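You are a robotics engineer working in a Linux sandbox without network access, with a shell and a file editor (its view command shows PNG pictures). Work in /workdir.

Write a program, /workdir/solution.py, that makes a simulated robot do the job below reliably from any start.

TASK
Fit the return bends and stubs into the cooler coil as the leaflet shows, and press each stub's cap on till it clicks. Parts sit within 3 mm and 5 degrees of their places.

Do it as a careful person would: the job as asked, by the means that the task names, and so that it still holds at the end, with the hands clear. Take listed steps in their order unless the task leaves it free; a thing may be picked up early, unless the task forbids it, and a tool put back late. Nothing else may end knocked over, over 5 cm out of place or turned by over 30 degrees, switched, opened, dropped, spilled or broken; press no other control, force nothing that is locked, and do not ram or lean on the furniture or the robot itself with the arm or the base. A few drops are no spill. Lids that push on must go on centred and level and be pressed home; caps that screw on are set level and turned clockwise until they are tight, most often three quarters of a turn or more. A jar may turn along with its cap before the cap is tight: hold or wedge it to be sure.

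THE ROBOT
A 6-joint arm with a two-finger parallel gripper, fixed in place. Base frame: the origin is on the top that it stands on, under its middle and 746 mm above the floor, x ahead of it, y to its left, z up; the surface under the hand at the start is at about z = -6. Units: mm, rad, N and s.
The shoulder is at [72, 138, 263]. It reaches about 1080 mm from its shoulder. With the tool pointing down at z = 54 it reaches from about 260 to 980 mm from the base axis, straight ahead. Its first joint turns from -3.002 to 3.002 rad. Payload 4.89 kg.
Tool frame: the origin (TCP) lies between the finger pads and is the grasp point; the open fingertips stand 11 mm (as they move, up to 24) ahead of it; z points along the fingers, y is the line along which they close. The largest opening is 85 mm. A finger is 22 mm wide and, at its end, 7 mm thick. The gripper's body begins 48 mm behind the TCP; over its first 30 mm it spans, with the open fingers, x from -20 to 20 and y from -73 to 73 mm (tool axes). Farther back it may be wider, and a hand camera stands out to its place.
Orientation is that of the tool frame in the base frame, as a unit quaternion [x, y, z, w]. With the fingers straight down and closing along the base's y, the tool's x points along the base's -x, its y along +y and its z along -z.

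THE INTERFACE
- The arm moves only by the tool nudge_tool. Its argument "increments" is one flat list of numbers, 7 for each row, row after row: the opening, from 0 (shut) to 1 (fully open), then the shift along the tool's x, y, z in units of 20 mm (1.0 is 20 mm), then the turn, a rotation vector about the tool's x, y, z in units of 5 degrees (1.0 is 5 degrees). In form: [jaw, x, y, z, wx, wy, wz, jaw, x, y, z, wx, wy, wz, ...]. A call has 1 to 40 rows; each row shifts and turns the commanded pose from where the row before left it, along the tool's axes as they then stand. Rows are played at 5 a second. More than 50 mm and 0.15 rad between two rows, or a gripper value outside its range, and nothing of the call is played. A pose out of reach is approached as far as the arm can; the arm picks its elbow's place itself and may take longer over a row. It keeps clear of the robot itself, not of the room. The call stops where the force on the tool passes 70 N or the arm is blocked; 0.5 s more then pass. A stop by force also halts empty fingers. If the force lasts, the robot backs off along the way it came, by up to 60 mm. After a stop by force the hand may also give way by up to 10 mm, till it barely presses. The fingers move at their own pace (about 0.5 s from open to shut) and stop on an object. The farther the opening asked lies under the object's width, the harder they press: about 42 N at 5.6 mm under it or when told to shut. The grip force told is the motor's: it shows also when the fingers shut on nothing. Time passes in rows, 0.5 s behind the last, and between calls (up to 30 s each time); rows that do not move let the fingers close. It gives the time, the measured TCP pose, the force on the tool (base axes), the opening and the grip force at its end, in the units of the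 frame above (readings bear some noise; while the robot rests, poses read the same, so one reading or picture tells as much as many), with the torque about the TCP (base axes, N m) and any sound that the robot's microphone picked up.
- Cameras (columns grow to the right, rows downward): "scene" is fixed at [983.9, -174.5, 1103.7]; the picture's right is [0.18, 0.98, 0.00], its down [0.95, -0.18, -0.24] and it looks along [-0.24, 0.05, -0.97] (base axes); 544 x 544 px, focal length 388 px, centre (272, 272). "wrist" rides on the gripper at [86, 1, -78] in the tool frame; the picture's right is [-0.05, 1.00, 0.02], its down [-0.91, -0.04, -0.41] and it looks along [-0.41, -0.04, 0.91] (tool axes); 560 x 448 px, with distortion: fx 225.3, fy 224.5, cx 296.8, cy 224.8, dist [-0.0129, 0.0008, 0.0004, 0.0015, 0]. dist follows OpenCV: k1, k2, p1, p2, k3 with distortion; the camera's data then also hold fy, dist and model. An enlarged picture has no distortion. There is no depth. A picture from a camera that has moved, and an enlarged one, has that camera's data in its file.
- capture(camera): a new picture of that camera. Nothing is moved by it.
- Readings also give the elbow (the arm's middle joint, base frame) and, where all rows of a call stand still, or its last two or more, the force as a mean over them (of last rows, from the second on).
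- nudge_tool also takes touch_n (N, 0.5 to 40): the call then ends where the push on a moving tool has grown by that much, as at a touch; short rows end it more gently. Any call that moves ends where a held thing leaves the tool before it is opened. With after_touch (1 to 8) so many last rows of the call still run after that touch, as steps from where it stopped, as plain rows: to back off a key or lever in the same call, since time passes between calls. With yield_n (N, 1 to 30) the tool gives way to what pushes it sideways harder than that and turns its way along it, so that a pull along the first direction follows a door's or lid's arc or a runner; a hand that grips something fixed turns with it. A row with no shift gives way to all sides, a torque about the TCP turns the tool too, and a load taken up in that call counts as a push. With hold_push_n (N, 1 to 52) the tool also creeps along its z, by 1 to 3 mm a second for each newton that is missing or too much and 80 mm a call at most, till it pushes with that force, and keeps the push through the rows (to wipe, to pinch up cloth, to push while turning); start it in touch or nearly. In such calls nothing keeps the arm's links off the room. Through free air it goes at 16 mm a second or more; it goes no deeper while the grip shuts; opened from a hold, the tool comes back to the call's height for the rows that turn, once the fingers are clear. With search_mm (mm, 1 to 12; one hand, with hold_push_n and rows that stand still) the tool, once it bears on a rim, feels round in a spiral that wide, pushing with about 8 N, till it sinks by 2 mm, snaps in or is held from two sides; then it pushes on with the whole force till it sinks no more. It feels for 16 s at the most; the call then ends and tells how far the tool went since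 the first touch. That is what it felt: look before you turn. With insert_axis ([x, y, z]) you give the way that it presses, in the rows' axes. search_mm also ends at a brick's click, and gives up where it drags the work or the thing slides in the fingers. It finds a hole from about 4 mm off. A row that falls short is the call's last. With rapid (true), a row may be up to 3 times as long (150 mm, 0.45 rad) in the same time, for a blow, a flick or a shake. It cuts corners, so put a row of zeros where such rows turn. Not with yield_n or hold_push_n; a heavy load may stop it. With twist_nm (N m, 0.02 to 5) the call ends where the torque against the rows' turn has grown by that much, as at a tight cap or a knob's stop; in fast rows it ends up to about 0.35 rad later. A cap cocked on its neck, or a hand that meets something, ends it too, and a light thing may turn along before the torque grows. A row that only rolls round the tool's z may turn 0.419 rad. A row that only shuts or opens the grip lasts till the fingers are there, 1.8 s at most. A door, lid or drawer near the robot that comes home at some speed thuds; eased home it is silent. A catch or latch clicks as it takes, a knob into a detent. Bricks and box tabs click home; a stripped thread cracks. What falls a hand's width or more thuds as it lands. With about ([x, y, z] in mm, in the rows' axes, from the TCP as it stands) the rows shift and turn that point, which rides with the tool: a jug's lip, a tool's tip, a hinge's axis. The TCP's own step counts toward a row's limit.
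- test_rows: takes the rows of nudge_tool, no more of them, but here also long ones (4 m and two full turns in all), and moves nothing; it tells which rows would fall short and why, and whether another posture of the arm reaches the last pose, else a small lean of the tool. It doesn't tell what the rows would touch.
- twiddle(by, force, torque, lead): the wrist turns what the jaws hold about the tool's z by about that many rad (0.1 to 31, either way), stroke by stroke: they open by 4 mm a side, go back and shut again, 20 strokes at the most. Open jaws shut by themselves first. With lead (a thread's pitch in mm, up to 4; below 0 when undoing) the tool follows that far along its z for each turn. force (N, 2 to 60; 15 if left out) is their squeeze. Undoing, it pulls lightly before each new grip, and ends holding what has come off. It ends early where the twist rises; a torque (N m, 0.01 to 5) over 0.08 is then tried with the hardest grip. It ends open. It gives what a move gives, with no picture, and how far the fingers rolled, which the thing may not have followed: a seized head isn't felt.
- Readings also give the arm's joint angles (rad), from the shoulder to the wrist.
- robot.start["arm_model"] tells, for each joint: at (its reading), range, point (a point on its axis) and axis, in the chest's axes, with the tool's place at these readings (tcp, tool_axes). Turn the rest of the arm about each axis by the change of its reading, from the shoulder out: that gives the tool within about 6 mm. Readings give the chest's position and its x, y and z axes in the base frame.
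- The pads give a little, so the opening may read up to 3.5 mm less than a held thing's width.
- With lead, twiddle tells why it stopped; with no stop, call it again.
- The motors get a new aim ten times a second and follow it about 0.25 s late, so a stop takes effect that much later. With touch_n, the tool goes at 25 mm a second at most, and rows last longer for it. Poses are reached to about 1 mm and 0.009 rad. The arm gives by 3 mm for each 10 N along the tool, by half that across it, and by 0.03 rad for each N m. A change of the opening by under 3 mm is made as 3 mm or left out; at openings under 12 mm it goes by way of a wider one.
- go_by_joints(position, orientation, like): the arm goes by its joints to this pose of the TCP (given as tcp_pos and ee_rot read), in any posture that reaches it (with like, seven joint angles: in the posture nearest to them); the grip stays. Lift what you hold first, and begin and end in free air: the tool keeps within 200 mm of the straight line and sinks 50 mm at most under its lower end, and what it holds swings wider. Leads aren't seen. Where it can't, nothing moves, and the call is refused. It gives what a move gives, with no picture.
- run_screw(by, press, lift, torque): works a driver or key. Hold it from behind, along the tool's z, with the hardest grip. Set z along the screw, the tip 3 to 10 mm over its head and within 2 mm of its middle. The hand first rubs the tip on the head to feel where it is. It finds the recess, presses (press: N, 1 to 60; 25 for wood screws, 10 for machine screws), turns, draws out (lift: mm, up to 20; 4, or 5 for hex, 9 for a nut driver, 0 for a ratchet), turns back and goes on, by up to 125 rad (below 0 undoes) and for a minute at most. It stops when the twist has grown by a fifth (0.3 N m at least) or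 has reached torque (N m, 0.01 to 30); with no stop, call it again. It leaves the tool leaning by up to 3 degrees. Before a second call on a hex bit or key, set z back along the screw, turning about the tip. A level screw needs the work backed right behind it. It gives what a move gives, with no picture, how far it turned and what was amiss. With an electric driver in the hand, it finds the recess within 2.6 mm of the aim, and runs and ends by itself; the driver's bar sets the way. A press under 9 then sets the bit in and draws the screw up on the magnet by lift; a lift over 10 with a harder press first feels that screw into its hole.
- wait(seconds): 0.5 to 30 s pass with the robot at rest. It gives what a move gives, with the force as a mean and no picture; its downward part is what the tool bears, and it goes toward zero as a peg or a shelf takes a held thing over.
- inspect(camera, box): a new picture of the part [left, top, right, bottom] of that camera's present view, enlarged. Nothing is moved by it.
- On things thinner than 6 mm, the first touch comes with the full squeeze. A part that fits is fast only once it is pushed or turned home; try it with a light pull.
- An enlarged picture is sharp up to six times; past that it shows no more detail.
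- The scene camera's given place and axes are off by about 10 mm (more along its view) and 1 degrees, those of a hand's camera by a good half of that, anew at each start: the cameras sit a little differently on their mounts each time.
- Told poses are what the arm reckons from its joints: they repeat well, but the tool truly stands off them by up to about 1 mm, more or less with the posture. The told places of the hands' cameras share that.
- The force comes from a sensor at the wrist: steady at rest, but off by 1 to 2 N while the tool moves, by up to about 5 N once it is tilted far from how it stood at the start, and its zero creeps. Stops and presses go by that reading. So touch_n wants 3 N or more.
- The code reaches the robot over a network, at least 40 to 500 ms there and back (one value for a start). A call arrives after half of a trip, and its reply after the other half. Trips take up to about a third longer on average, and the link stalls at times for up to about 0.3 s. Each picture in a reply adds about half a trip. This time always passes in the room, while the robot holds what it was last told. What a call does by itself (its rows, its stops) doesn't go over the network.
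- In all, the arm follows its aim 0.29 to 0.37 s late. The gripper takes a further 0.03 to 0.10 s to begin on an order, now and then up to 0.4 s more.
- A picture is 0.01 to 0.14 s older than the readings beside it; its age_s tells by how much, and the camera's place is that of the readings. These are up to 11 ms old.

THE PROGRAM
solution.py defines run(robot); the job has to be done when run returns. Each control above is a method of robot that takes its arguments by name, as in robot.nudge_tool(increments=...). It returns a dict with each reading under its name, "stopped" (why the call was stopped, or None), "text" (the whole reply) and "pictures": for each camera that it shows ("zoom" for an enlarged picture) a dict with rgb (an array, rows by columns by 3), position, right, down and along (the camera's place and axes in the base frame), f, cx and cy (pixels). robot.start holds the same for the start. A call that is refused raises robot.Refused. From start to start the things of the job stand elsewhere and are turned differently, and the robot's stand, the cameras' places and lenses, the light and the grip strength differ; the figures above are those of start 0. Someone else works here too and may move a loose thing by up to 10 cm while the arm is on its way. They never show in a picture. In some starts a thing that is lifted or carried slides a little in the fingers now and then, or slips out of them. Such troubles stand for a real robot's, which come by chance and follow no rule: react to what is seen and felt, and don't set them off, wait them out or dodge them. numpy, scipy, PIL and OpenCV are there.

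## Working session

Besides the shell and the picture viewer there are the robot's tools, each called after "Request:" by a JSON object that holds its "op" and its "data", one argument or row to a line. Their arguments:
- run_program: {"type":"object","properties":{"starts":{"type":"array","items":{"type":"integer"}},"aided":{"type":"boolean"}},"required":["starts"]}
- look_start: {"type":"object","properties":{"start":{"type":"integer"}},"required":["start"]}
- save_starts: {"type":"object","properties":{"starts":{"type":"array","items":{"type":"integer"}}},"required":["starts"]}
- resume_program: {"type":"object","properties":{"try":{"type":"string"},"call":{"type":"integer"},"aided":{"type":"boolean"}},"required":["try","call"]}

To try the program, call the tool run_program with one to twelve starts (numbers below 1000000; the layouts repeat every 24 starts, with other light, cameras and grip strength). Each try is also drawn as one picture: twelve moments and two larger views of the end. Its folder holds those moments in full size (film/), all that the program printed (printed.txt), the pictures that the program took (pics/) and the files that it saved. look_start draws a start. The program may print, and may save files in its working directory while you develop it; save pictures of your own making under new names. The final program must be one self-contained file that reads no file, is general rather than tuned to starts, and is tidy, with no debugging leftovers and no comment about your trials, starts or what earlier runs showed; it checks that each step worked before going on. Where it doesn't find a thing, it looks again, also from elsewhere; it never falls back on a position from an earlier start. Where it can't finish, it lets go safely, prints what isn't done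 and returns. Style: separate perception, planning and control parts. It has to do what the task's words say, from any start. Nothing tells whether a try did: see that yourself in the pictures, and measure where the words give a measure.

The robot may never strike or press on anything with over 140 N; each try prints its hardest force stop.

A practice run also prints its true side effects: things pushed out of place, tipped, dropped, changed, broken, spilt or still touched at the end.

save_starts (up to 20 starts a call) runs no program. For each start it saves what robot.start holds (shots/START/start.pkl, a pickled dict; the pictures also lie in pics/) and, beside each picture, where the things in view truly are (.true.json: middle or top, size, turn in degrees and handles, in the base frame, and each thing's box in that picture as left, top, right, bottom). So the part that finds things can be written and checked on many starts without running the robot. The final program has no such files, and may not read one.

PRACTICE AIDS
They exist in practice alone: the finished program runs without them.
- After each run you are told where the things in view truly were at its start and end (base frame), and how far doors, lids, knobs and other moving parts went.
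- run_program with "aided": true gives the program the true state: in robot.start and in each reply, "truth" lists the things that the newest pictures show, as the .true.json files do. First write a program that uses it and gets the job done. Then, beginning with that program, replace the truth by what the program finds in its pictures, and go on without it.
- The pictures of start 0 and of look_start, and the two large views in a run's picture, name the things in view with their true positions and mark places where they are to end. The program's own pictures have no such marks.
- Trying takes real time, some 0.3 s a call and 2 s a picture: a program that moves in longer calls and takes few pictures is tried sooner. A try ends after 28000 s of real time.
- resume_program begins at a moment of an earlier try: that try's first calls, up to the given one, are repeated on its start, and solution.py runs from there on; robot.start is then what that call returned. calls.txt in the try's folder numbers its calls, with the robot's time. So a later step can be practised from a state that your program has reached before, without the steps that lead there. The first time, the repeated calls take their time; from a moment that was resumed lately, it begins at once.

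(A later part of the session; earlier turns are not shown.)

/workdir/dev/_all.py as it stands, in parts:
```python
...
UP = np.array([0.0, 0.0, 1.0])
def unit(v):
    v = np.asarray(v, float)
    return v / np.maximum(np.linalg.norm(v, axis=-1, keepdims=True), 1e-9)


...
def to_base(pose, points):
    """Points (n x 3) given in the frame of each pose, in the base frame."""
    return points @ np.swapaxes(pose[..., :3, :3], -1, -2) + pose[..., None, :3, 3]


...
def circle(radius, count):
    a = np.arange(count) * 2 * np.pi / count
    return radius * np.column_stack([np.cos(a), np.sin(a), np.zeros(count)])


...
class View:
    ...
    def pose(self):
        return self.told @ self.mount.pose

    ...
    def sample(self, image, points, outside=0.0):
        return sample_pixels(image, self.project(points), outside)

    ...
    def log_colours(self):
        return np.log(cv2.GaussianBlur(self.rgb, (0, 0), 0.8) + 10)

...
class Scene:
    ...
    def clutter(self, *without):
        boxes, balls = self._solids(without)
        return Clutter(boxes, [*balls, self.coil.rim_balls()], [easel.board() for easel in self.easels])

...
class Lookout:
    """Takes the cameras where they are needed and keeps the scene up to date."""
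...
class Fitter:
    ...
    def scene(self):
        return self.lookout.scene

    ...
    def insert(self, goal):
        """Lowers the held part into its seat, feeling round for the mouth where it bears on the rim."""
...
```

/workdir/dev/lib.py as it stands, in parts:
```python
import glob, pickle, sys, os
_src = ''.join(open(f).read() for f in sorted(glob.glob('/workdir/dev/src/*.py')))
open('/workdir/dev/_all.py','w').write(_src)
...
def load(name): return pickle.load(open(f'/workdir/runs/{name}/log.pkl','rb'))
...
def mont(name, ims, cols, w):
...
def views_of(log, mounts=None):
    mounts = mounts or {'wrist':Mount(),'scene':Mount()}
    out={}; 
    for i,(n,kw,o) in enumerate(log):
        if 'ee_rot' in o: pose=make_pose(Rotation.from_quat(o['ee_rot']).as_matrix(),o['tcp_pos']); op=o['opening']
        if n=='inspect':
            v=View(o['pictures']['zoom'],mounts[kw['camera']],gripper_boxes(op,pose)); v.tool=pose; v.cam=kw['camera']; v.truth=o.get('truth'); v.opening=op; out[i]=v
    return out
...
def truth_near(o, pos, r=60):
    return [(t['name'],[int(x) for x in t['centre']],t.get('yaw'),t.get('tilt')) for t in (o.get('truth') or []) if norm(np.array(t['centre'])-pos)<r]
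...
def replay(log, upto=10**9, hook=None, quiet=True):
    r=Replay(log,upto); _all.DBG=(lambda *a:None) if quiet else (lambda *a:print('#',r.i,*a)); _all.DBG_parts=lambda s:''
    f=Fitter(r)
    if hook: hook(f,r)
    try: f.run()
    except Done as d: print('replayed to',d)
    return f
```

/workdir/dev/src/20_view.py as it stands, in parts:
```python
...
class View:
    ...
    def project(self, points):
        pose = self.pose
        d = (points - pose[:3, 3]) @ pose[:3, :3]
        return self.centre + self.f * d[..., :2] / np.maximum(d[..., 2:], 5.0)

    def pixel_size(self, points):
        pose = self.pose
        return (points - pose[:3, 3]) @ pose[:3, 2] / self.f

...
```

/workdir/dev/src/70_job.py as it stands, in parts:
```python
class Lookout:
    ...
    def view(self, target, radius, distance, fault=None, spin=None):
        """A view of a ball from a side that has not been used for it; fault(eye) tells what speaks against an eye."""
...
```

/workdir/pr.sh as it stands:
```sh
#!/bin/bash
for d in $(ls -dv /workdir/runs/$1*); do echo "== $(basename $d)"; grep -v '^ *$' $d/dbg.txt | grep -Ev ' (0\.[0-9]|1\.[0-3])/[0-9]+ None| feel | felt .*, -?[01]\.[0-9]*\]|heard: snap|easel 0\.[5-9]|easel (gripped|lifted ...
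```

Request:
{"op": "run_program", "data": {
  "starts": [8,14,9,10,11,12],
  "aided": true
}}

```text
start 8: the program ran to its end; ended at 145 s after 58 calls; force stops 0; side effects: none; picture: runs/018_start8/film.png
truly, at the start (base frame, mm): long return bend middle [570.0, -511.0, 25.0], turned 56.0 degrees; short return bend middle [-123.0, -625.0, 25.0], turned -100.0 degrees; short return bend middle [156.0, -475.0, 25.0], turned -68.0 degrees; short return bend middle [307.0, -780.0, 25.0], turned 27.0 degrees; long return bend middle [575.0, -730.0, 30.0], turned -54.0 degrees; short return bend middle [43.0, -489.0, 25.0], turned 22.0 degrees; short return bend middle [57.0, -790.0, 25.0], turned -165.0 degrees; short return bend middle [-14.0, -464.0, 25.0], turned 86.0 degrees; long return bend middle [485.0, -736.0, 25.0], turned -114.0 degrees; short copper stub middle [802.0, -668.0, 28.0], turned 92.0 degrees; long copper stub middle [697.0, -695.0, 47.0], turned 135.0 degrees; die set leaflet middle [353.0, 100.0, 131.0], turned 146.0 degrees
truly, at the end (base frame, mm): long return bend middle [570.0, -511.0, 25.0], turned 56.0 degrees; short return bend middle [-123.0, -625.0, 25.0], turned -100.0 degrees; short return bend middle [156.0, -475.0, 25.0], turned -68.0 degrees; short return bend middle [307.0, -780.0, 25.0], turned 27.0 degrees; long return bend middle [575.0, -730.0, 30.0], turned -54.0 degrees; short return bend middle [43.0, -489.0, 25.0], turned 22.0 degrees; short return bend middle [57.0, -790.0, 25.0], turned -165.0 degrees; short return bend middle [-14.0, -464.0, 25.0], turned 86.0 degrees; long return bend middle [485.0, -736.0, 25.0], turned -114.0 degrees; short copper stub middle [802.0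, -668.0, 28.0], turned 92.0 degrees; long copper stub middle [697.0, -695.0, 47.0], turned 135.0 degrees; red stub cap middle [400.0, -529.0, 7.0], turned -33.0 degrees; blue stub cap middle [329.0, -526.0, 7.0], turned 171.0 degrees

start 14: the program ran to its end; ended at 1107 s after 746 calls; force stops 0; side effects: none; picture: runs/018_start14/film.png
truly, at the start (base frame, mm): long return bend middle [1050.0, 18.0, 21.0], turned -131.0 degrees; short return bend middle [633.0, -500.0, 23.0], turned -159.0 degrees; short return bend middle [499.0, -319.0, 21.0], turned -131.0 degrees; short return bend middle [422.0, -642.0, 21.0], turned -99.0 degrees; long return bend middle [615.0, -191.0, 21.0], turned 170.0 degrees; short return bend middle [593.0, -421.0, 21.0], turned -26.0 degrees; short return bend middle [515.0, -688.0, 21.0], turned 44.0 degrees; short return bend middle [336.0, -484.0, 21.0], turned -99.0 degrees; long return bend middle [825.0, -78.0, 21.0], turned -163.0 degrees; short copper stub middle [880.0, -147.0, 28.0], turned 27.0 degrees; long copper stub middle [1007.0, -112.0, 42.0], turned 68.0 degrees; blue stub cap middle [797.0, -14.0, 2.0], turned -91.0 degrees; die set leaflet middle [257.0, 255.0, 133.0], turned -143.0 degrees
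truly, at the end (base frame, mm): long return bend middle [635.0, -336.0, 98.0], turned 177.0 degrees; short return bend middle [754.0, -292.0, 98.0], turned 132.0 degrees; short return bend middle [724.0, -224.0, 98.0], turned 42.0 degrees; short return bend middle [789.0, -261.0, 98.0], turned -48.0 degrees; long return bend middle [702.0, -339.0, 98.0], turned 87.0 degrees; short return bend middle [655.0, -287.0, 98.0], turned -138.0 degrees; short return bend middle [649.0, -386.0, 98.0], turned 133.0 degrees; short return bend middle [749.0, -391.0, 98.0], turned 43.0 degrees; long return bend middle [768.0, -342.0, 98.0], turned 177.0 degrees; short copper stub middle [697.0, -438.0, 101.0], turned 0.0 degrees; long copper stub middle [836.0, -313.0, 115.0], turned 41.0 degrees; red stub cap middle [697.0, -438.0, 125.0], turned -151.0 degrees; blue stub cap middle [836.0, -313.0, 153.0], turned -136.0 degrees

start 9: the program ran to its end; ended at 1715 s after 1047 calls; force stops 0; side effects: none; picture: runs/018_start9/film.png
truly, at the start (base frame, mm): long return bend middle [693.0, -467.0, 30.0], turned -176.0 degrees; short return bend middle [390.0, -216.0, 27.0], turned -2.0 degrees; short return bend middle [295.0, -272.0, 27.0], turned 172.0 degrees; short return bend middle [327.0, -200.0, 27.0], turned -88.0 degrees; long return bend middle [823.0, -166.0, 27.0], turned -6.0 degrees; short return bend middle [326.0, -517.0, 32.0], turned 179.0 degrees; short return bend middle [401.0, -526.0, 27.0], turned -130.0 degrees; short return bend middle [64.0, -409.0, 27.0], turned 96.0 degrees; long return bend middle [732.0, -242.0, 27.0], turned 39.0 degrees; short copper stub middle [795.0, -279.0, 29.0], turned -133.0 degrees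; long copper stub middle [877.0, -415.0, 49.0], turned 84.0 degrees; red stub cap middle [617.0, -228.0, 7.0], turned -11.0 degrees; blue stub cap middle [592.0, -167.0, 7.0], turned -12.0 degrees; coil leaflet middle [481.0, -36.0, 130.0], turned -2.0 degrees; die set leaflet middle [436.0, 421.0, 130.0], turned -173.0 degrees
truly, at the end (base frame, mm): long return bend middle [486.0, -387.0, 109.0], turned 46.0 degrees; short return bend middle [560.0, -385.0, 109.0], turned -89.0 degrees; short return bend middle [610.0, -384.0, 109.0], turned 91.0 degrees; short return bend middle [488.0, -461.0, 109.0], turned 2.0 degrees; long return bend middle [537.0, -435.0, 109.0], turned -44.0 degrees; short return bend middle [484.0, -313.0, 109.0], turned -179.0 degrees; short return bend middle [412.0, -389.0, 109.0], turned -88.0 degrees; short return bend middle [583.0, -310.0, 109.0], turned -179.0 degrees; long return bend middle [435.0, -339.0, 109.0], turned -44.0 degrees; short copper stub middle [413.0, -463.0, 111.0], turned -164.0 degrees; long copper stub middle [612.0, -458.0, 126.0], turned 82.0 degrees; red stub cap middle [413.0, -463.0, 137.0], turned 19.0 degrees; blue stub cap middle [612.0, -458.0, 167.0], turned -45.0 degrees

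start 10: the program ran to its end; ended at 1167 s after 709 calls; force stops 0; side effects: none; picture: runs/018_start10/film.png
truly, at the start (base frame, mm): long return bend middle [438.0, 32.0, 18.0], turned 13.0 degrees; short return bend middle [898.0, -145.0, 18.0], turned -46.0 degrees; short return bend middle [718.0, -339.0, 21.0], turned 55.0 degrees; short return bend middle [811.0, -516.0, 18.0], turned 48.0 degrees; long return bend middle [456.0, -91.0, 18.0], turned -16.0 degrees; short return bend middle [682.0, -253.0, 18.0], turned 45.0 degrees; short return bend middle [674.0, 53.0, 18.0], turned 174.0 degrees; short return bend middle [595.0, -281.0, 18.0], turned 33.0 degrees; long return bend middle [289.0, -28.0, 18.0], turned 98.0 degrees; short copper stub middle [572.0, 118.0, 20.0], turned 18.0 degrees; long copper stub middle [365.0, 229.0, 39.0], turned -120.0 degrees; red stub cap middle [485.0, -193.0, 0.0], turned 9.0 degrees; blue stub cap middle [524.0, -252.0, 0.0], turned -121.0 degrees; bend rack middle [414.0, 180.0, 0.0], turned 135.0 degrees
truly, at the end (base frame, mm): long return bend middle [638.0, -166.0, 95.0], turned -92.0 degrees; short return bend middle [525.0, -81.0, 95.0], turned -47.0 degrees; short return bend middle [691.0, -52.0, 95.0], turned 134.0 degrees; short return bend middle [589.0, -148.0, 95.0], turned 133.0 degrees; long return bend middle [640.0, -100.0, 95.0], turned -2.0 degrees; short return bend middle [559.0, -15.0, 95.0], turned 43.0 degrees; short return bend middle [688.0, -151.0, 95.0], turned -137.0 degrees; short return bend middle [592.0, -49.0, 95.0], turned 43.0 degrees; long return bend middle [642.0, -34.0, 95.0], turned 89.0 degrees; short copper stub middle [739.0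, -103.0, 98.0], turned 3.0 degrees; long copper stub middle [611.0, 33.0, 112.0], turned -148.0 degrees; red stub cap middle [739.0, -103.0, 122.0], turned -20.0 degrees; blue stub cap middle [611.0, 33.0, 150.0], turned -91.0 degrees

start 11: the program ran to its end; ended at 798 s after 622 calls; force stops 0; side effects: none; picture: runs/018_start11/film.png
truly, at the start (base frame, mm): long return bend middle [403.0, -114.0, 29.0], turned 119.0 degrees; short return bend middle [310.0, 115.0, 24.0], turned 9.0 degrees; short return bend middle [824.0, 271.0, 29.0], turned 126.0 degrees; short return bend middle [856.0, 436.0, 27.0], turned 30.0 degrees; long return bend middle [456.0, 280.0, 24.0], turned -100.0 degrees; short return bend middle [375.0, 95.0, 24.0], turned 51.0 degrees; short return bend middle [578.0, -90.0, 24.0], turned -121.0 degrees; short return bend middle [285.0, -14.0, 24.0], turned -13.0 degrees; long return bend middle [401.0, -4.0, 27.0], turned -65.0 degrees; short copper stub middle [639.0, 437.0, 27.0], turned -79.0 degrees; long copper stub middle [407.0, -62.0, 46.0], turned -152.0 degrees; red stub cap middle [682.0, 228.0, 6.0], turned -132.0 degrees; bend rack middle [391.0, -121.0, 6.0], turned 53.0 degrees
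truly, at the end (base frame, mm): long return bend middle [490.0, 87.0, 104.0], turned -176.0 degrees; short return bend middle [504.0, 139.0, 104.0], turned 49.0 degrees; short return bend middle [567.0, 211.0, 104.0], turned -132.0 degrees; short return bend middle [510.0, 37.0, 104.0], turned -42.0 degrees; long return bend middle [625.0, 95.0, 104.0], turned -176.0 degrees; short return bend middle [637.0, 181.0, 104.0], turned -41.0 degrees; short return bend middle [605.0, 145.0, 104.0], turned 138.0 degrees; short return bend middle [611.0, 44.0, 104.0], turned 49.0 degrees; long return bend middle [558.0, 91.0, 104.0], turned -87.0 degrees; short copper stub middle [564.0, -10.0, 106.0], turned -125.0 degrees; long copper stub middle [691.0, 133.0, 121.0], turned -122.0 degrees; red stub cap middle [564.0, -10.0, 131.0], turned -12.0 degrees; blue stub cap middle [691.0, 133.0, 160.0], turned 89.0 degrees

start 12: the program ran to its end; ended at 2860 s after 1475 calls; force stops 0; side effects: none; picture: runs/018_start12/film.png
truly, at the start (base frame, mm): long return bend middle [1071.0, -32.0, 23.0], turned 44.0 degrees; short return bend middle [361.0, -593.0, 23.0], turned 65.0 degrees; short return bend middle [560.0, -593.0, 23.0], turned 28.0 degrees; short return bend middle [509.0, -378.0, 28.0], turned 48.0 degrees; long return bend middle [931.0, -144.0, 28.0], turned -37.0 degrees; short return bend middle [393.0, -271.0, 23.0], turned -68.0 degrees; short return bend middle [563.0, -443.0, 28.0], turned 51.0 degrees; short return bend middle [490.0, -512.0, 28.0], turned 53.0 degrees; long return bend middle [915.0, -220.0, 28.0], turned -124.0 degrees; short copper stub middle [822.0, -364.0, 25.0], turned -165.0 degrees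; long copper stub middle [967.0, -96.0, 45.0], turned 138.0 degrees; red stub cap middle [877.0, -283.0, 5.0], turned 127.0 degrees; blue stub cap middle [645.0, -126.0, 5.0], turned 32.0 degrees; coil leaflet middle [570.0, 20.0, 135.0], turned 48.0 degrees; die set leaflet middle [274.0, 413.0, 135.0], turned -138.0 degrees
truly, at the end (base frame, mm):
```

```bash
cd /workdir && ./pr.sh 018 70
```

```text
== 018_start8
#41 way _plain_way 12
#44 way _plain_way 12
#44 way _round_way 18
#44 way _plain_way 5
#44 way _round_way 6
#44 way _plain_way 12
#44 way _round_way 18
#44 way _plain_way 5
#44 way _round_way 6
#47 way _plain_way 12
#50 way _plain_way 12
#50 way _round_way 18
#53 way _plain_way 12
#53 way _round_way 18
#56 way _plain_way 12
#56 way _round_way 18
#56 way _plain_way 5
#56 way _round_way 6
#56 way _plain_way 12
#56 way _round_way 18
#56 way _plain_way 5
#56 way _round_way 6
#56 way _plain_way 12
#56 way _round_way 18
#56 way _plain_way 5
#56 way _round_way 6
#56 way _plain_way 12
#56 way _round_way 18
#56 way _plain_way 5
#56 way _round_way 6
#56 way _plain_way 12
#56 way _round_way 18
#56 way _plain_way 5
#56 way _round_way 6
#56 way _plain_way 12
#56 way _round_way 18
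#56 way _plain_way 5
#56 way _round_way 6
#56 way _plain_way 12
#56 way _round_way 18
#56 way _plain_way 5
#56 way _round_way 6
#56 way _plain_way 12
#56 way _round_way 18
#56 way _plain_way 5
#56 way _round_way 6
#56 no view [240.29, -63.81, -0.41] the camera can't be brought to look at a place
#56 shift easel 1 [413.53, 181.11, -0.41, 2.53, 411.01] None
#56 way _plain_way 12
#56 way _round_way 18
#56 way _plain_way 5
#56 way _round_way 6
#56 way _plain_way 12
#56 way _round_way 18
#56 way _plain_way 5
#56 way _round_way 6
#56 way _plain_way 12
#56 way _round_way 18
#56 way _plain_way 5
#56 way _round_way 6
#56 way _plain_way 12
#56 way _round_way 18
#56 way _plain_way 5
#56 way _round_way 6
#56 way _plain_way 12
#56 way _round_way 18
#56 way _plain_way 5
#56 way _round_way 6
#56 way _plain_way 12
#56 way _round_way 18
== 018_start9
#23 way _plain_way 12
#38 way _plain_way 12
#116 survey [3, 6, 1, 1, 1, 1]short stub[ 794 -279   28] m0.68 t0 long stub[ 877 -415   47] m0.61 t1
   #171 [] stopped in row 6: the held thing left the tool [691.9, -467.5, 81.5]
Looking again: the long bend slipped out of the fingers.
#267 rescan [326, -200, 25] [3, 6, 1, 1, 1, 1]short bend[ 325 -517   31] m0.59 t0
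#322 way _plain_way 12
#322 way _round_way 18
#322 way _plain_way 5
#322 way _round_way 6
#322 way _plain_way 12
#322 way _round_way 18
#322 way _plain_way 5
#322 way _round_way 6
#325 rescan [63, -410, 27] [3, 6, 1, 1, 1, 1]short bend[ 325 -517   31] m0.59 t0
   #374 [] stopped in row 28: the held thing left the tool [577.2, -243.8, 100.5]
#385 rescan [577, -243, 100] [3, 6, 1, 1, 1, 1]short bend[ 325 -517   31] m0.59 t0 short stub[ 795 -278   26] m0.67 t2
   #484 [] stopped in row 10: the held thing left the tool [448.9, -240.4, 105.6]
#495 rescan [448, -240, 105] [3, 6, 1, 1, 1, 1]short bend[ 443 -184    7] m0.87 t90 short bend[ 325 -517   31] m0.59 t0 short stub[ 795 -278   26] m0.
#503 plan short bend [444, -184, 6] None None
#503 plan short bend [444, -184, 6] None None
#506 way _plain_way 12
#509 way _plain_way 12
#521 shift easel 0 [478.59, -135.05, -1.5, -0.03, 414.14] [499.65, -95.6, -1.5, -0.03, 414.14]
#548 plan short bend [444, -183, 6] None None
#548 plan short bend [444, -183, 6] None None
Looking again: the short bend is out of reach.
#559 rescan [444, -184, 6] [3, 6, 1, 1, 1, 2]short bend[ 444 -183    6] m0.97 t91 short bend[ 325 -517   31] m0.59 t0 short stub[ 795 -278   26] m0.50
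#599 plan short bend [444, -184, 6] None None
#599 plan short bend [444, -184, 6] None None
Looking again: the short bend is out of reach.
#610 rescan [444, -183, 6] [3, 6, 1, 1, 1, 2]short bend[ 444 -184    6] m0.98 t91 short stub[ 795 -278   26] m0.50 t2 blue cap[ 328 -320    4] m0.57 t
#618 plan short bend [444, -183, 6] None None
#618 plan short bend [444, -183, 6] None None
Looking again: the short bend is out of reach.
#629 rescan [444, -184, 6] [3, 6, 1, 1, 1, 2]short bend[ 444 -183    6] m0.88 t91 short stub[ 795 -278   26] m0.50 t2 blue cap[ 328 -320    4] m0.57 t
#637 plan short bend [444, -184, 6] None None
#637 plan short bend [444, -184, 6] None None
Looking again: the short bend is out of reach.
#648 rescan [444, -183, 6] [3, 6, 1, 1, 1, 2]short bend[ 444 -184    6] m0.98 t91 short stub[ 795 -278   26] m0.50 t2 blue cap[ 328 -320    4] m0.57 t
#656 plan short bend [444, -184, 6] 4.4/30 None
#674  felt [-3.85, 0.01, 2.05]
#684 examined short bend [490.52, -459.81, 99.21] 0.28 tilt 0.67 moved 10.14
Looking again: the short bend does not sit right.
#694 rescan [444, -184, 6] [3, 5, 1, 1, 1, 2]short stub[ 795 -278   26] m0.50 t2 blue cap[ 328 -320    4] m0.57 t89
#742 survey [3, 6, 1, 1, 1, 2]blue cap[ 328 -320    4] m0.47 t89
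#750 examined short bend [495.63, -437.4, 109.01] 0.96 tilt 12.48 moved 2.09
#750 plan short bend [495, -437, 109] 1.3/30 1.5/30
#764 set down [812.92, -111.63, 27.08]
#812 examined long stub [877.58, -415.74, 47.35] 0.73 tilt 1.77 moved 2.09
#834  felt [-1.55, 2.23, -3.45]
#864 confirm 0.59 29 [-0.0, 1.84, -0.03]
#925 examined red cap [413.15, -462.89, 139.49] 0.92 tilt 0.07 moved 2.74
#949 confirm 0.0 46 [0.0, -0.0, 0.0]
Looking again: the blue cap is not where it was.
#960 rescan [591, -168, 7] [3, 6, 1, 1, 1, 2]blue cap[ 328 -320    4] m0.47 t89
All parts are fitted.
== 018_start10
#2 way _plain_way 12
#5 way _plain_way 12
#8 way _plain_way 12
#26 way _plain_way 12
#41 easel 0.24 [163.18, -711.43, 6.3]
#44 easel 0.25 [162.02, -712.33, 6.3]
#44 way _plain_way 12
#47 easel 0.25 [161.32, -712.64, 6.29]
#228  felt [0.52, 0.01, 10.38]
#235  felt [-6.05, 0.74, 10.14]
#246  felt [-3.42, 1.8, 10.94]
Looking again: the long bend does not go in.
#255 set down [307.23, 343.34, 19.59]
#274 examined long bend [302.86, 347.63, 18.55] 0.98 tilt 0.07 moved 12.61
#337  felt [0.22, -2.77, -2.84]
#581 examined long stub [364.52, 228.53, 38.74] 0.8 tilt 0.33 moved 2.78
#597  felt [0.08, 2.66, -2.8]
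All parts are fitted.
== 018_start11
#116 survey [3, 6, 1, 1, 1, 1]long stub[406 -62  45] m0.69 t0
#495 examined long stub [407.08, -62.3, 45.0] 0.79 tilt 1.52 moved 1.13
#561 examined red cap [563.45, -10.65, 133.32] 0.93 tilt 0.15 moved 2.21
#603 examined blue cap [690.62, 133.47, 161.94] 0.92 tilt 0.14 moved 2.03
All parts are fitted.
== 018_start12
#2 way _plain_way 12
#14 way _plain_way 12
#517 plan red cap [876, -282, 5] None None
#517 way _plain_way 12
#547 examined red cap [669.97, -405.54, 130.33] 0.93 tilt 0.02 moved 2.37
   #572 [] stopped in row 5: the held thing left the tool [705.1, -87.6, 72.3]
#595 examined blue cap [628.82, -98.22, 2.88] 0.74 tilt 1.29 moved 0.35
#603 confirm: unseen
#613  felt [2.22, -5.44, 10.17]
#622  felt [-3.26, -4.4, 9.98]
#630  felt [-4.17, -0.44, 9.29]
Looking again: the blue cap does not go in.
#639 set down [305.87, -359.18, 2.29]
#662 examined blue cap [305.13, -358.24, 3.7] 0.8 tilt 1.01 moved 1.93
   #670 [] stopped in row 12: the held thing left the tool [504.5, -263.8, 92.4]
#713  felt [1.92, -6.7, 10.48]
#724  felt [1.89, -5.44, 10.58]
#735  felt [-4.66, -1.79, 10.39]
Looking again: the blue cap does not go in.
#745 set down [350.49, -313.22, 3.29]
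#768 examined blue cap [350.65, -312.87, 3.0] 0.78 tilt 1.29 moved 0.6
#783  felt [1.8, -4.9, 10.01]
#794  felt [2.09, -6.09, 10.01]
#805  felt [-4.09, -2.08, 10.22]
Looking again: the blue cap does not go in.
#818 set down [267.87, -411.85, 3.32]
#861  felt [-4.39, -1.72, 10.61]
#872  felt [-4.23, -2.02, 10.51]
#881  felt [-4.59, -1.45, 10.41]
Looking again: the blue cap does not go in.
#890 set down [379.46, -277.25, 3.39]
#901 rescan [810, -286, 201] [3, 6, 2, 1, 1, 1]
#936  felt [-5.29, -1.7, 10.45]
#947  felt [1.09, -4.58, 9.3]
#958  felt [-5.11, -1.15, 9.2]
Looking again: the blue cap does not go in.
#968 set down [356.27, -653.22, 2.11]
#979 rescan [810, -287, 197] [3, 6, 2, 2, 1, 1]short stub[ 826 -303  104] m0.59 t4 long stub[ 826 -268  110] m0.49 t6
#991 examined blue cap [355.99, -652.95, 3.5] 0.79 tilt 0.66 moved 1.47
#994 confirm 0.0 46 [0.0, 0.0, 0.0]
Looking again: the blue cap is not where it was.
#1005 rescan [356, -653, 2] [3, 6, 2, 2, 1, 1]short stub[ 826 -303  104] m0.59 t4 long stub[ 826 -268  110] m0.49 t6
#1032  felt [2.53, -5.1, 10.48]
#1043  felt [1.83, -4.34, 10.48]
#1051  felt [2.31, -4.89, 10.47]
Looking again: the blue cap does not go in.
#1060 set down [365.65, -288.66, 5.15]
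#1103  felt [-4.1, -1.87, 10.59]
#1114  felt [-4.04, -1.94, 10.8]
#1123  felt [2.13, -5.46, 10.71]
Looking again: the blue cap does not go in.
   #1126 [] stopped in row 18: the held thing left the tool [677.5, -120.8, 80.8]
#1137 rescan [817, -291, 200] [3, 6, 1, 1, 1, 0]
#1197 examined blue cap [592.14, -118.8, 5.48] 0.75 tilt 3.26 moved 1.09
#1197 plan blue cap [592, -118, 5] None None
#1197 plan blue cap [592, -118, 5] None None
#1215 shift easel 0 [646.38, -50.17, -3.08, 0.84, 438.31] [578.45, -29.57, -3.08, 0.56, 438.31]
#1242 examined blue cap [592.15, -116.91, 3.16] 0.81 tilt 1.91 moved 3.08
#1258  felt [2.0, -4.99, 10.17]
#1269  felt [1.27, -5.33, 9.97]
#1279  felt [-4.73, -1.57, 10.08]
Looking again: the blue cap does not go in.
#1288 set down [402.58, -248.6, 2.98]
#1311 examined blue cap [402.53, -248.22, 3.75] 0.79 tilt 1.67 moved 0.96
#1332  felt [-5.25, -2.29, 11.13]
#1343  felt [-4.57, -1.71, 11.12]
#1352  felt [2.48, -6.1, 10.81]
Looking again: the blue cap does not go in.
#1362 set down [370.04, -641.62, 3.78]
#1385 examined blue cap [370.05, -642.01, 3.78] 0.8 tilt 0.31 moved 0.39
== 018_start14
#41 way _plain_way 12
#47 way _plain_way 12
#47 way _round_way 18
#50 way _plain_way 12
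#50 way _round_way 18
#56 way _plain_way 12
#59 shift easel 1 [196.25, 337.59, -5.73, 3.78, 438.05] [270.94, 387.65, -5.73, -2.22, 438.05]
#59 way _plain_way 12
#78 way _plain_way 12
#78 way _round_way 18
#153 survey [3, 6, 1, 1, 1, 1]short stub[ 879 -147   26] m0.70 t0
#161 plan long bend [1050, 18, 21] 2.2/30 2.4/30
#178 set down [807.67, 131.91, 20.99]
#188 way _plain_way 12
#197 rescan [807, 131, 20] [3, 6, 1, 1, 1, 1]short stub[ 879 -147   26] m0.70 t0 long stub[1006 -111   41] m0.58 t1
#531 way _plain_way 12
#543 examined short stub [880.22, -148.33, 27.26] 0.73 tilt 3.13 moved 2.15
#582 examined long stub [1007.14, -110.96, 41.21] 0.79 tilt 1.71 moved 0.76
#606  felt [-2.43, 2.28, -2.49]
#655 examined blue cap [835.8, -313.23, 156.15] 0.83 tilt 0.28 moved 2.0
#696  felt [0.28, -4.52, 2.8]
#706 examined red cap [696.29, -437.93, 128.35] 0.93 tilt 0.16 moved 2.36
All parts are fitted.
```

```bash
cd /workdir && sed -i "s/ feel | felt/ feel | way _| felt/" pr.sh && cat > dev/t6.py <<'E'
import sys; sys.path.insert(0,'/workdir/dev')
from lib import *
import _all
recs=[]
ex0=_all.Lookout.examine
def hook(f,r):
    def ex(self,part,tilt):
        i=r.i; out=ex0(self,part,tilt)
        if part.shape.is_cap: recs.append((i,r.i,out[0],self.arm.mounts,self.scene.clutter(part)))
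        return out
    _all.Lookout.examine=ex
data=[]
for s in sys.argv[1:]:
    log=load(s); recs.clear(); replay(log,hook=hook)
    V=views_of(log,recs[0][3])
    for i,j,p,m,cl in recs:
        vs=[V[k] for k in V if i<k<=j][::2]
        data.append((s,i,p,vs,cl,truth_near(log[j][2],p.middle,15)))
        print(s,i,p.shape.name,p.middle,round(p.match,2),data[-1][-1])
    del log,V
pickle.dump(data,open('dev/caps_%s.pkl'%sys.argv[1],'wb'))
E
timeout 570 python dev/t6.py 018_start12 2>&1 | grep -v '^Look' | cut -c1-200
```

```text
Not fitted: blue cap
018_start12 509 red cap [ 876.95 -282.72    5.53] 0.92 [('red stub cap', [877, -283, 5], 127.0, 0)]
018_start12 539 red cap [ 669.97 -405.54  130.33] 0.93 [('red stub cap', [670, -405, 129], -99.0, 0)]
018_start12 555 blue cap [ 645.12 -126.04    5.07] 0.93 [('blue stub cap', [645, -126, 5], 32.0, 0)]
018_start12 583 blue cap [628.82 -98.22   2.88] 0.74 [('blue stub cap', [629, -98, 5], 36.0, 180)]
018_start12 650 blue cap [ 305.13 -358.24    3.7 ] 0.8 [('blue stub cap', [306, -359, 5], 141.0, 180)]
018_start12 681 blue cap [ 464.9  -272.1     3.27] 0.82 [('blue stub cap', [465, -272, 5], 170.0, 180)]
018_start12 756 blue cap [ 350.65 -312.87    3.  ] 0.78 [('blue stub cap', [351, -313, 5], 148.0, 180)]
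018_start12 829 blue cap [ 267.31 -412.05    3.43] 0.82 [('blue stub cap', [267, -412, 5], 126.0, 180)]
018_start12 901 blue cap [ 379.04 -277.63    3.74] 0.82 []
018_start12 979 blue cap [ 355.99 -652.95    3.5 ] 0.79 []
018_start12 1005 blue cap [ 445.19 -680.86    3.18] 0.87 [('blue stub cap', [445, -681, 5], 111.0, 180)]
018_start12 1071 blue cap [ 365.36 -288.2     3.68] 0.81 []
018_start12 1185 blue cap [ 592.14 -118.8     5.48] 0.75 [('blue stub cap', [592, -118, 9], -77.0, 141)]
018_start12 1234 blue cap [ 592.15 -116.91    3.16] 0.81 [('blue stub cap', [592, -117, 5], -52.0, 180)]
018_start12 1299 blue cap [ 402.53 -248.22    3.75] 0.79 [('blue stub cap', [403, -249, 5], -75.0, 180)]
018_start12 1373 blue cap [ 370.05 -642.01    3.78] 0.8 [('blue stub cap', [370, -642, 5], -111.0, 180)]
```

```bash
cd /workdir && cat > dev/t7.py <<'E'
import sys; sys.path.insert(0,'/workdir/dev')
from lib import *
D=pickle.load(open('dev/caps_018_start12.pkl','rb'))
ims=[]
for k in (0,2,3,4,6,9,12):
    s,i,p,vs,cl,t=D[k]
    for v in vs[:2]:
        c=v.project(p.middle); h=20/v.pixel_size(p.middle); kk=220/(2*h)
        ims.append(cv2.warpAffine(np.clip(v.rgb,0,255).astype(np.uint8),np.array([[kk,0,110-kk*c[0]],[0,kk,110-kk*c[1]]]),(220,220),flags=cv2.INTER_CUBIC))
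mont('caps',ims,7,220)
E
python dev/t7.py; sed -n '1,/^def find_coil/p' dev/src/20_view.py
```

```text
# ======================================================================================
# Perception
# ======================================================================================


class Mount:
    """How a camera truly sits against its told place (a shift and a turn in its own axes), and its colour cast."""

    LEVER = 200.0

    def __init__(self, error=(0, 0, 0, 0, 0, 0)):
        self.set(error)
        self.cast = np.zeros(3, np.float32)

    def set(self, error):
        self.error = np.array(error, float)
        self.pose = make_pose(from_rotvec(self.error[3:] / self.LEVER), self.error[:3])


class View:
    """An undistorted picture with its camera; hand holds the gripper's boxes at that moment."""

    COLOURS = {"copper": (0.8, -0.6, -0.2), "red": (1.0, -1.5, 0.5), "blue": (-0.7, -0.3, 1.0)}
    TINTED = 0.26

    def __init__(self, picture, mount, hand=()):
        self.rgb = np.asarray(picture["rgb"], np.float32)
        axes = np.column_stack([picture["right"], picture["down"], picture["along"]])
        self.told = make_pose(Rotation.from_matrix(axes).as_matrix(), picture["position"])
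        self.mount, self.hand = mount, hand
        self.f = float(picture["f"])
        self.centre = np.array([picture["cx"], picture["cy"]]) - 0.5
        self.size = np.array(self.rgb.shape[1::-1])
        self.tints = {}

    @property
    def pose(self):
        return self.told @ self.mount.pose

    @property
    def eye(self):
        return self.pose[:3, 3]

    def with_mount(self, mount):
        other = copy.copy(self)
        other.mount = mount
        return other

    def project(self, points):
        pose = self.pose
        d = (points - pose[:3, 3]) @ pose[:3, :3]
        return self.centre + self.f * d[..., :2] / np.maximum(d[..., 2:], 5.0)

    def pixel_size(self, points):
        pose = self.pose
        return (points - pose[:3, 3]) @ pose[:3, 2] / self.f

    def rays(self, pixels):
        xy = (np.asarray(pixels, float) - self.centre) / self.f
        return unit(np.concatenate([xy, np.ones(xy.shape[:-1] + (1,))], -1) @ self.pose[:3, :3].T)

    def on_level(self, pixels, z):
        rays = self.rays(pixels)
        return self.eye + rays * (z - self.eye[2]) / np.minimum(rays[..., 2:], -1e-3)

    def contains(self, pixels, margin=0):
        return np.all((pixels >= margin) & (pixels <= self.size - 1 - margin), -1)

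    def sample(self, image, points, outside=0.0):
        return sample_pixels(image, self.project(points), outside)

    def log_channel(self, channel):
        return np.log(self.rgb[..., channel] + 15)

    def log_colours(self):
        return np.log(cv2.GaussianBlur(self.rgb, (0, 0), 0.8) + 10)

    def tint(self, colour):
        """How strongly each pixel has a colour: 0 for grey, over TINTED for things of that colour."""
        key = colour, self.mount.cast.tobytes()
        if key not in self.tints:
            self.tints[key] = (self.log_colours() - self.mount.cast) @ np.array(self.COLOURS[colour], np.float32)
        return self.tints[key]


def sample_pixels(image, pixels, outside=0.0):
    return ndimage.map_coordinates(image, [pixels[..., 1], pixels[..., 0]], output=np.float32, order=1, cval=outside)


# ---------------------------------------------------------------- the coil

def find_coil(view, rim_z):
```

View /workdir/v/caps.png

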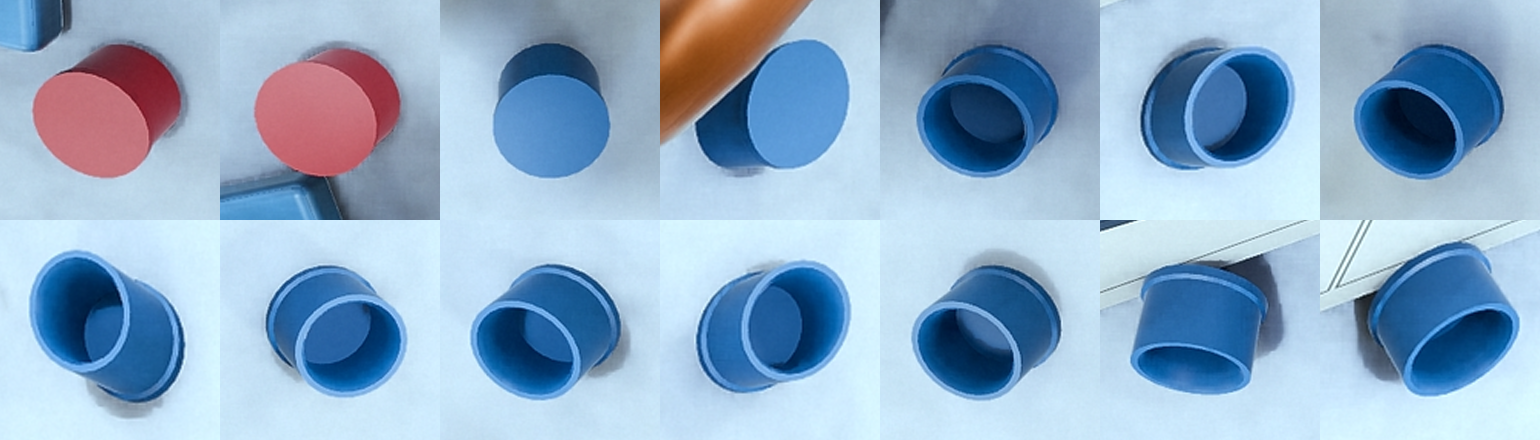

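```bash
cd /workdir && cat > dev/t7.py <<'E'
import sys; sys.path.insert(0,'/workdir/dev')
from lib import *
D=pickle.load(open('dev/caps_018_start12.pkl','rb'))
print([ (t['name'],t['size']) for t in D[0][3][0].truth if 'cap' in t['name']], D[0][2].shape.radius, D[0][2].shape.height)
def hollowness(view, part):
    out=[]
    facing=unit(view.eye-part.middle)@part.pose[:3,2]
    spokes=circle(part.shape.radius,24)[:,None]*np.linspace(0.45,0.92,12)[:,None]+(facing>0)*part.shape.height*UP
    light=view.sample(view.log_colours().mean(-1),to_base(part.pose,spokes))
    return round(facing,2), round(float(np.median(np.ptp(light,axis=1))),2)
for s,i,p,vs,cl,t in D:
    print(i,t and t[0][3],[hollowness(v,p) for v in vs])
E
python dev/t7.py | sed 's/np.float64//g'
```

```text
[('red stub cap', [20.0, 20.0, 15.0]), ('blue stub cap', [20.0, 20.0, 15.0])] 10.166573127527341 15.061589818559023
509 0 [((0.79), 0.02), ((0.89), 0.04)]
539 0 [((0.89), 0.04), ((0.88), 0.02)]
555 0 [((0.9), 0.07), ((0.77), 0.02)]
583 180 [((0.88), 1.31), ((0.89), 0.88), ((0.78), 1.02)]
650 180 [((0.78), 1.55), ((0.78), 1.36), ((0.89), 1.13)]
681 180 [((0.77), 1.14), ((0.9), 0.97), ((0.77), 1.23)]
756 180 [((0.89), 0.98), ((0.78), 1.09), ((0.89), 1.38)]
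829 180 [((0.88), 1.22), ((0.89), 1.5), ((0.77), 1.17)]
901 [] [((0.87), 1.33), ((0.9), 1.28), ((0.62), 1.35)]
979 [] [((0.87), 1.35), ((0.8), 1.18), ((0.78), 1.31)]
1005 180 [((0.88), 1.4), ((0.8), 1.24)]
1071 [] [((0.79), 1.48), ((0.78), 1.26), ((0.9), 1.13)]
1185 141 [((0.77), 0.49), ((0.88), 0.5), ((0.9), 1.12)]
1234 180 [((0.81), 1.06), ((0.89), 1.19)]
1299 180 [((0.79), 1.48), ((0.77), 1.3), ((0.9), 1.33)]
1373 180 [((0.78), 1.27), ((0.8), 1.23), ((0.8), 1.61)]
```

```bash
cd /workdir && grep -v ' way ' runs/018_start10/dbg.txt | sed -n '/^#1[89][0-9] /,/^#28/p' | cut -c1-150; cat > dev/t8.py <<'E'
import sys; sys.path.insert(0,'/workdir/dev')
from lib import *
log=load(sys.argv[1]); a,b=int(sys.argv[2]),int(sys.argv[3])
V=views_of(log)
ks=[k for k in V if a<=k<=b]
for i in range(a,b+1):
    n,kw,o=log[i]
    if n=='inspect': print(i,'tcp',V[i].tool[:3,3],'z',V[i].tool[:3,2],'op',V[i].opening,truth_near(o,V[i].tool[:3,3],60))
mont('seq',[V[k].rgb for k in ks],len(ks) if len(ks)<7 else (len(ks)+1)//2,260)
E
python dev/t8.py 018_start10 208 241 | cut -c1-220
```

```text
209 tcp [347.9  60.3 116.5] z [-0.14 -0.16 -0.98] op 27.5 []
210 tcp [347.9  60.3 116.5] z [-0.14 -0.16 -0.98] op 27.5 []
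213 tcp [317.1 -28.3  82.8] z [-0.52 -0.   -0.85] op 27.5 []
215 tcp [293.6 -27.9  44.2] z [-0.52 -0.   -0.85] op 27.5 [('long return bend', [289, -28, 18], 98.0, 0)]
218 tcp [293.6 -28.4  68.3] z [-0.51  0.   -0.86] op 14.4 [('long return bend', [289, -29, 42], 99.0, 1)]
221 tcp [646.8 -34.7 151.5] z [-0.51  0.09 -0.86] op 14.4 [('long return bend', [642, -34, 125], 90.0, 1)]
230 tcp [646.9 -34.9 147.4] z [-0.49  0.08 -0.87] op 14.4 [('long return bend', [645, -35, 122], 95.0, 5)]
237 tcp [639.6 -32.1 146.4] z [-0.53  0.07 -0.85] op 14.4 [('long return bend', [638, -32, 121], 95.0, 8)]
```

View /workdir/v/seq.png

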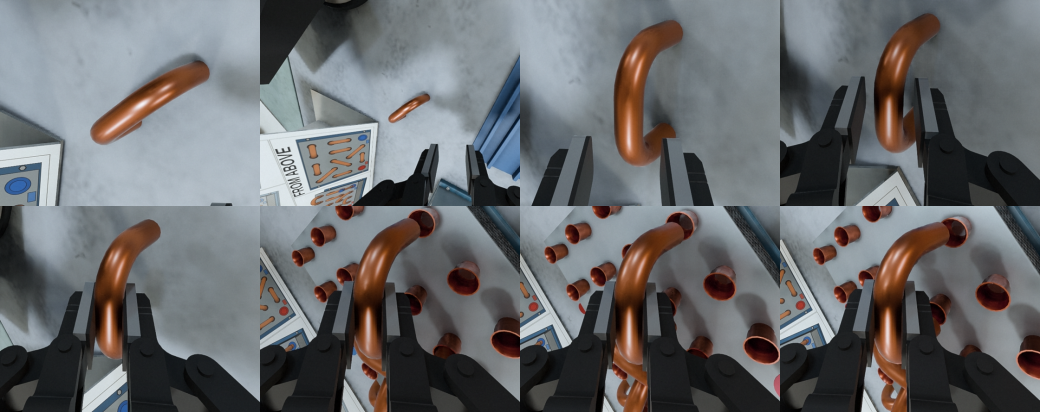

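```bash
cd /workdir && grep -E '^#(19|2[0-5])[0-9] ' runs/018_start10/dbg.txt | cut -c1-150; cat > dev/t9.py <<'E'
import sys; sys.path.insert(0,'/workdir/dev')
from lib import *
log=load(sys.argv[1]); a,b=int(sys.argv[2]),int(sys.argv[3])
for i in range(a,b+1):
    n,kw,o=log[i]
    if n!='inspect':
        R=Rotation.from_quat(o['ee_rot']).as_matrix()
        print(i,len(kw['increments'])//7,{k:v for k,v in kw.items() if k not in('increments','insert_axis')},o['tcp_pos'],R[:,1],'F',o['contact_force'],'T',o['wrist_torque'],o['opening'],(o['stopped'] or '')[:60])
E
python dev/t9.py 018_start10 219 229
```

```text
#210 plan long bend [288, -28, 18] 0.7/30 None
#221 confirm 0.88 44 [-0.51, -1.85, 0.4]
#226 feel 13.08
#228  felt [0.52, 0.01, 10.38]
#230 confirm 0.87 43 [-0.76, -0.15, -1.07]
#233 feel 11.14
#235  felt [-6.05, 0.74, 10.14]
#237 confirm 0.88 43 [-0.44, 0.64, -1.82]
#244 feel 11.94
#246  felt [-3.42, 1.8, 10.94]
#248 confirm 0.81 40 [-1.01, -6.74, 2.18]
#251 confirm 0.81 62 [0.33, -1.21, -1.11]
#255 set down [307.23, 343.34, 19.59]
219 19 {} [646.9, -34.8, 151.4] [ 0.86  0.02 -0.51] F [0.1, 0.9, 0.1] T [-0.12, -0.01, 0.04] 14.4 
220 1 {} [646.8, -34.7, 151.5] [ 0.86  0.02 -0.51] F [0.1, 0.8, 0.2] T [-0.12, -0.02, 0.03] 14.4 
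222 3 {} [647.7, -34.4, 138.9] [ 0.87  0.03 -0.49] F [0.5, 0.8, 0.1] T [-0.09, 0.04, 0.02] 14.4 
223 1 {} [646.8, -34.6, 139.9] [ 0.87  0.04 -0.49] F [0.2, 0.7, -0.1] T [-0.09, 0.02, 0.03] 14.4 
224 1 {} [646.9, -35.7, 139.8] [ 0.87  0.03 -0.49] F [0.2, 1.1, -0.1] T [-0.12, 0.03, 0.04] 14.4 
225 1 {} [646.7, -34.8, 139.6] [ 0.87  0.04 -0.49] F [0.2, 0.5, -0.3] T [-0.06, 0.02, 0.0] 14.4 
226 17 {'touch_n': 4} [646.7, -34.8, 134.5] [ 0.87  0.04 -0.49] F [-0.2, 1.0, 1.4] T [-0.15, -0.05, 0.03] 14.4 stopped in row 6: the force on the tool changed by as much a
227 2 {} [646.7, -34.8, 134.5] [ 0.87  0.04 -0.49] F [0.0, 1.0, 1.0] T [-0.13, -0.05, 0.04] 14.4 
228 5 {'hold_push_n': 10, 'search_mm': 5} [647.4, -34.9, 131.8] [ 0.87  0.07 -0.49] F [0.7, 0.2, 5.1] T [-0.24, -0.08, 0.03] 14.4 
229 4 {} [646.9, -34.9, 147.4] [ 0.87  0.07 -0.49] F [0.1, 0.9, -0.3] T [-0.11, 0.01, 0.02] 14.4 
```

```bash
cd /workdir && python dev/t8.py 018_start9 936 970 | cut -c1-200; python - <<'E'
import sys; sys.path.insert(0,'/workdir/dev')
from lib import *
log=load('018_start9')
for i in range(936,972):
    t=[(t['centre']) for t in log[i][2].get('truth') or [] if t['name'].startswith('blue')]
    if t: print(i,t,end='; ')
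E
```

```text
941 tcp [ 492.2 -255.5  137.2] z [ 0.05 -0.08 -1.  ] op 0.0 []
942 tcp [ 492.2 -255.5  137.2] z [ 0.05 -0.08 -1.  ] op 0.0 []
945 tcp [ 687.9 -255.1  136.3] z [-0.05 -0.08 -1.  ] op 0.0 []
946 tcp [ 687.9 -255.1  136.3] z [-0.05 -0.08 -1.  ] op 0.0 []
949 tcp [ 591.8 -167.8   70. ] z [-0.01  0.01 -1.  ] op 33.9 []
954 tcp [ 778.3 -113.   272.1] z [-0.43  0.   -0.9 ] op 33.9 []
957 tcp [ 462.6 -241.3  303.7] z [ 0.24  0.04 -0.97] op 33.9 []
960 tcp [ 642.4 -387.2  245.2] z [-0.09  0.5  -0.86] op 33.9 []
963 tcp [ 542.5 -230.1  132. ] z [ 0.05 -0.05 -1.  ] op 33.9 []
964 tcp [ 542.5 -230.1  132. ] z [ 0.05 -0.05 -1.  ] op 33.9 []
967 tcp [ 419.4 -148.5  131.3] z [-0.06 -0.23 -0.97] op 33.9 []
968 tcp [ 419.4 -148.5  131.3] z [-0.06 -0.23 -0.97] op 33.9 []
936 [[592.0, -167.0, 7.0]]; 937 [[592.0, -167.0, 7.0]]; 938 [[592.0, -167.0, 7.0]]; 939 [[592.0, -167.0, 7.0]]; 940 [[592.0, -167.0, 7.0]]; 941 [[592.0, -167.0, 7.0]]; 942 [[592.0, -167.0, 7.0]]; 943 [[592.0, -167.0, 7.0]]; 944 [[592.0, -167.0, 7.0]]; 945 [[592.0, -167.0, 7.0]]; 946 [[592.0, -167.0, 7.0]]; 947 [[558.0, -168.0, 7.0]]; 948 [[499.0, -168.0, 7.0]]; 949 [[499.0, -168.0, 7.0]]; 950 [[499.0, -168.0, 7.0]]; 951 [[499.0, -168.0, 7.0]]; 952 [[499.0, -168.0, 7.0]]; 953 [[499.0, -168.0, 7.0]]; 954 [[499.0, -168.0, 7.0]]; 955 [[499.0, -168.0, 7.0]]; 956 [[499.0, -168.0, 7.0]]; 957 [[499.0, -168.0, 7.0]]; 958 [[499.0, -168.0, 7.0]]; 959 [[499.0, -168.0, 7.0]]; 960 [[499.0, -168.0, 7.0]]; 961 [[499.0, -168.0, 7.0]]; 962 [[499.0, -168.0, 7.0]]; 963 [[499.0, -168.0, 7.0]]; 964 [[499.0, -168.0, 7.0]]; 965 [[499.0, -168.0, 7.0]]; 966 [[499.0, -168.0, 7.0]]; 967 [[499.0, -168.0, 7.0]]; 968 [[499.0, -168.0, 7.0]]; 969 [[499.0, -168.0, 7.0]]; 970 [[499.0, -168.0, 7.0]]; 971 [[499.0, -168.0, 7.0]]; 
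```

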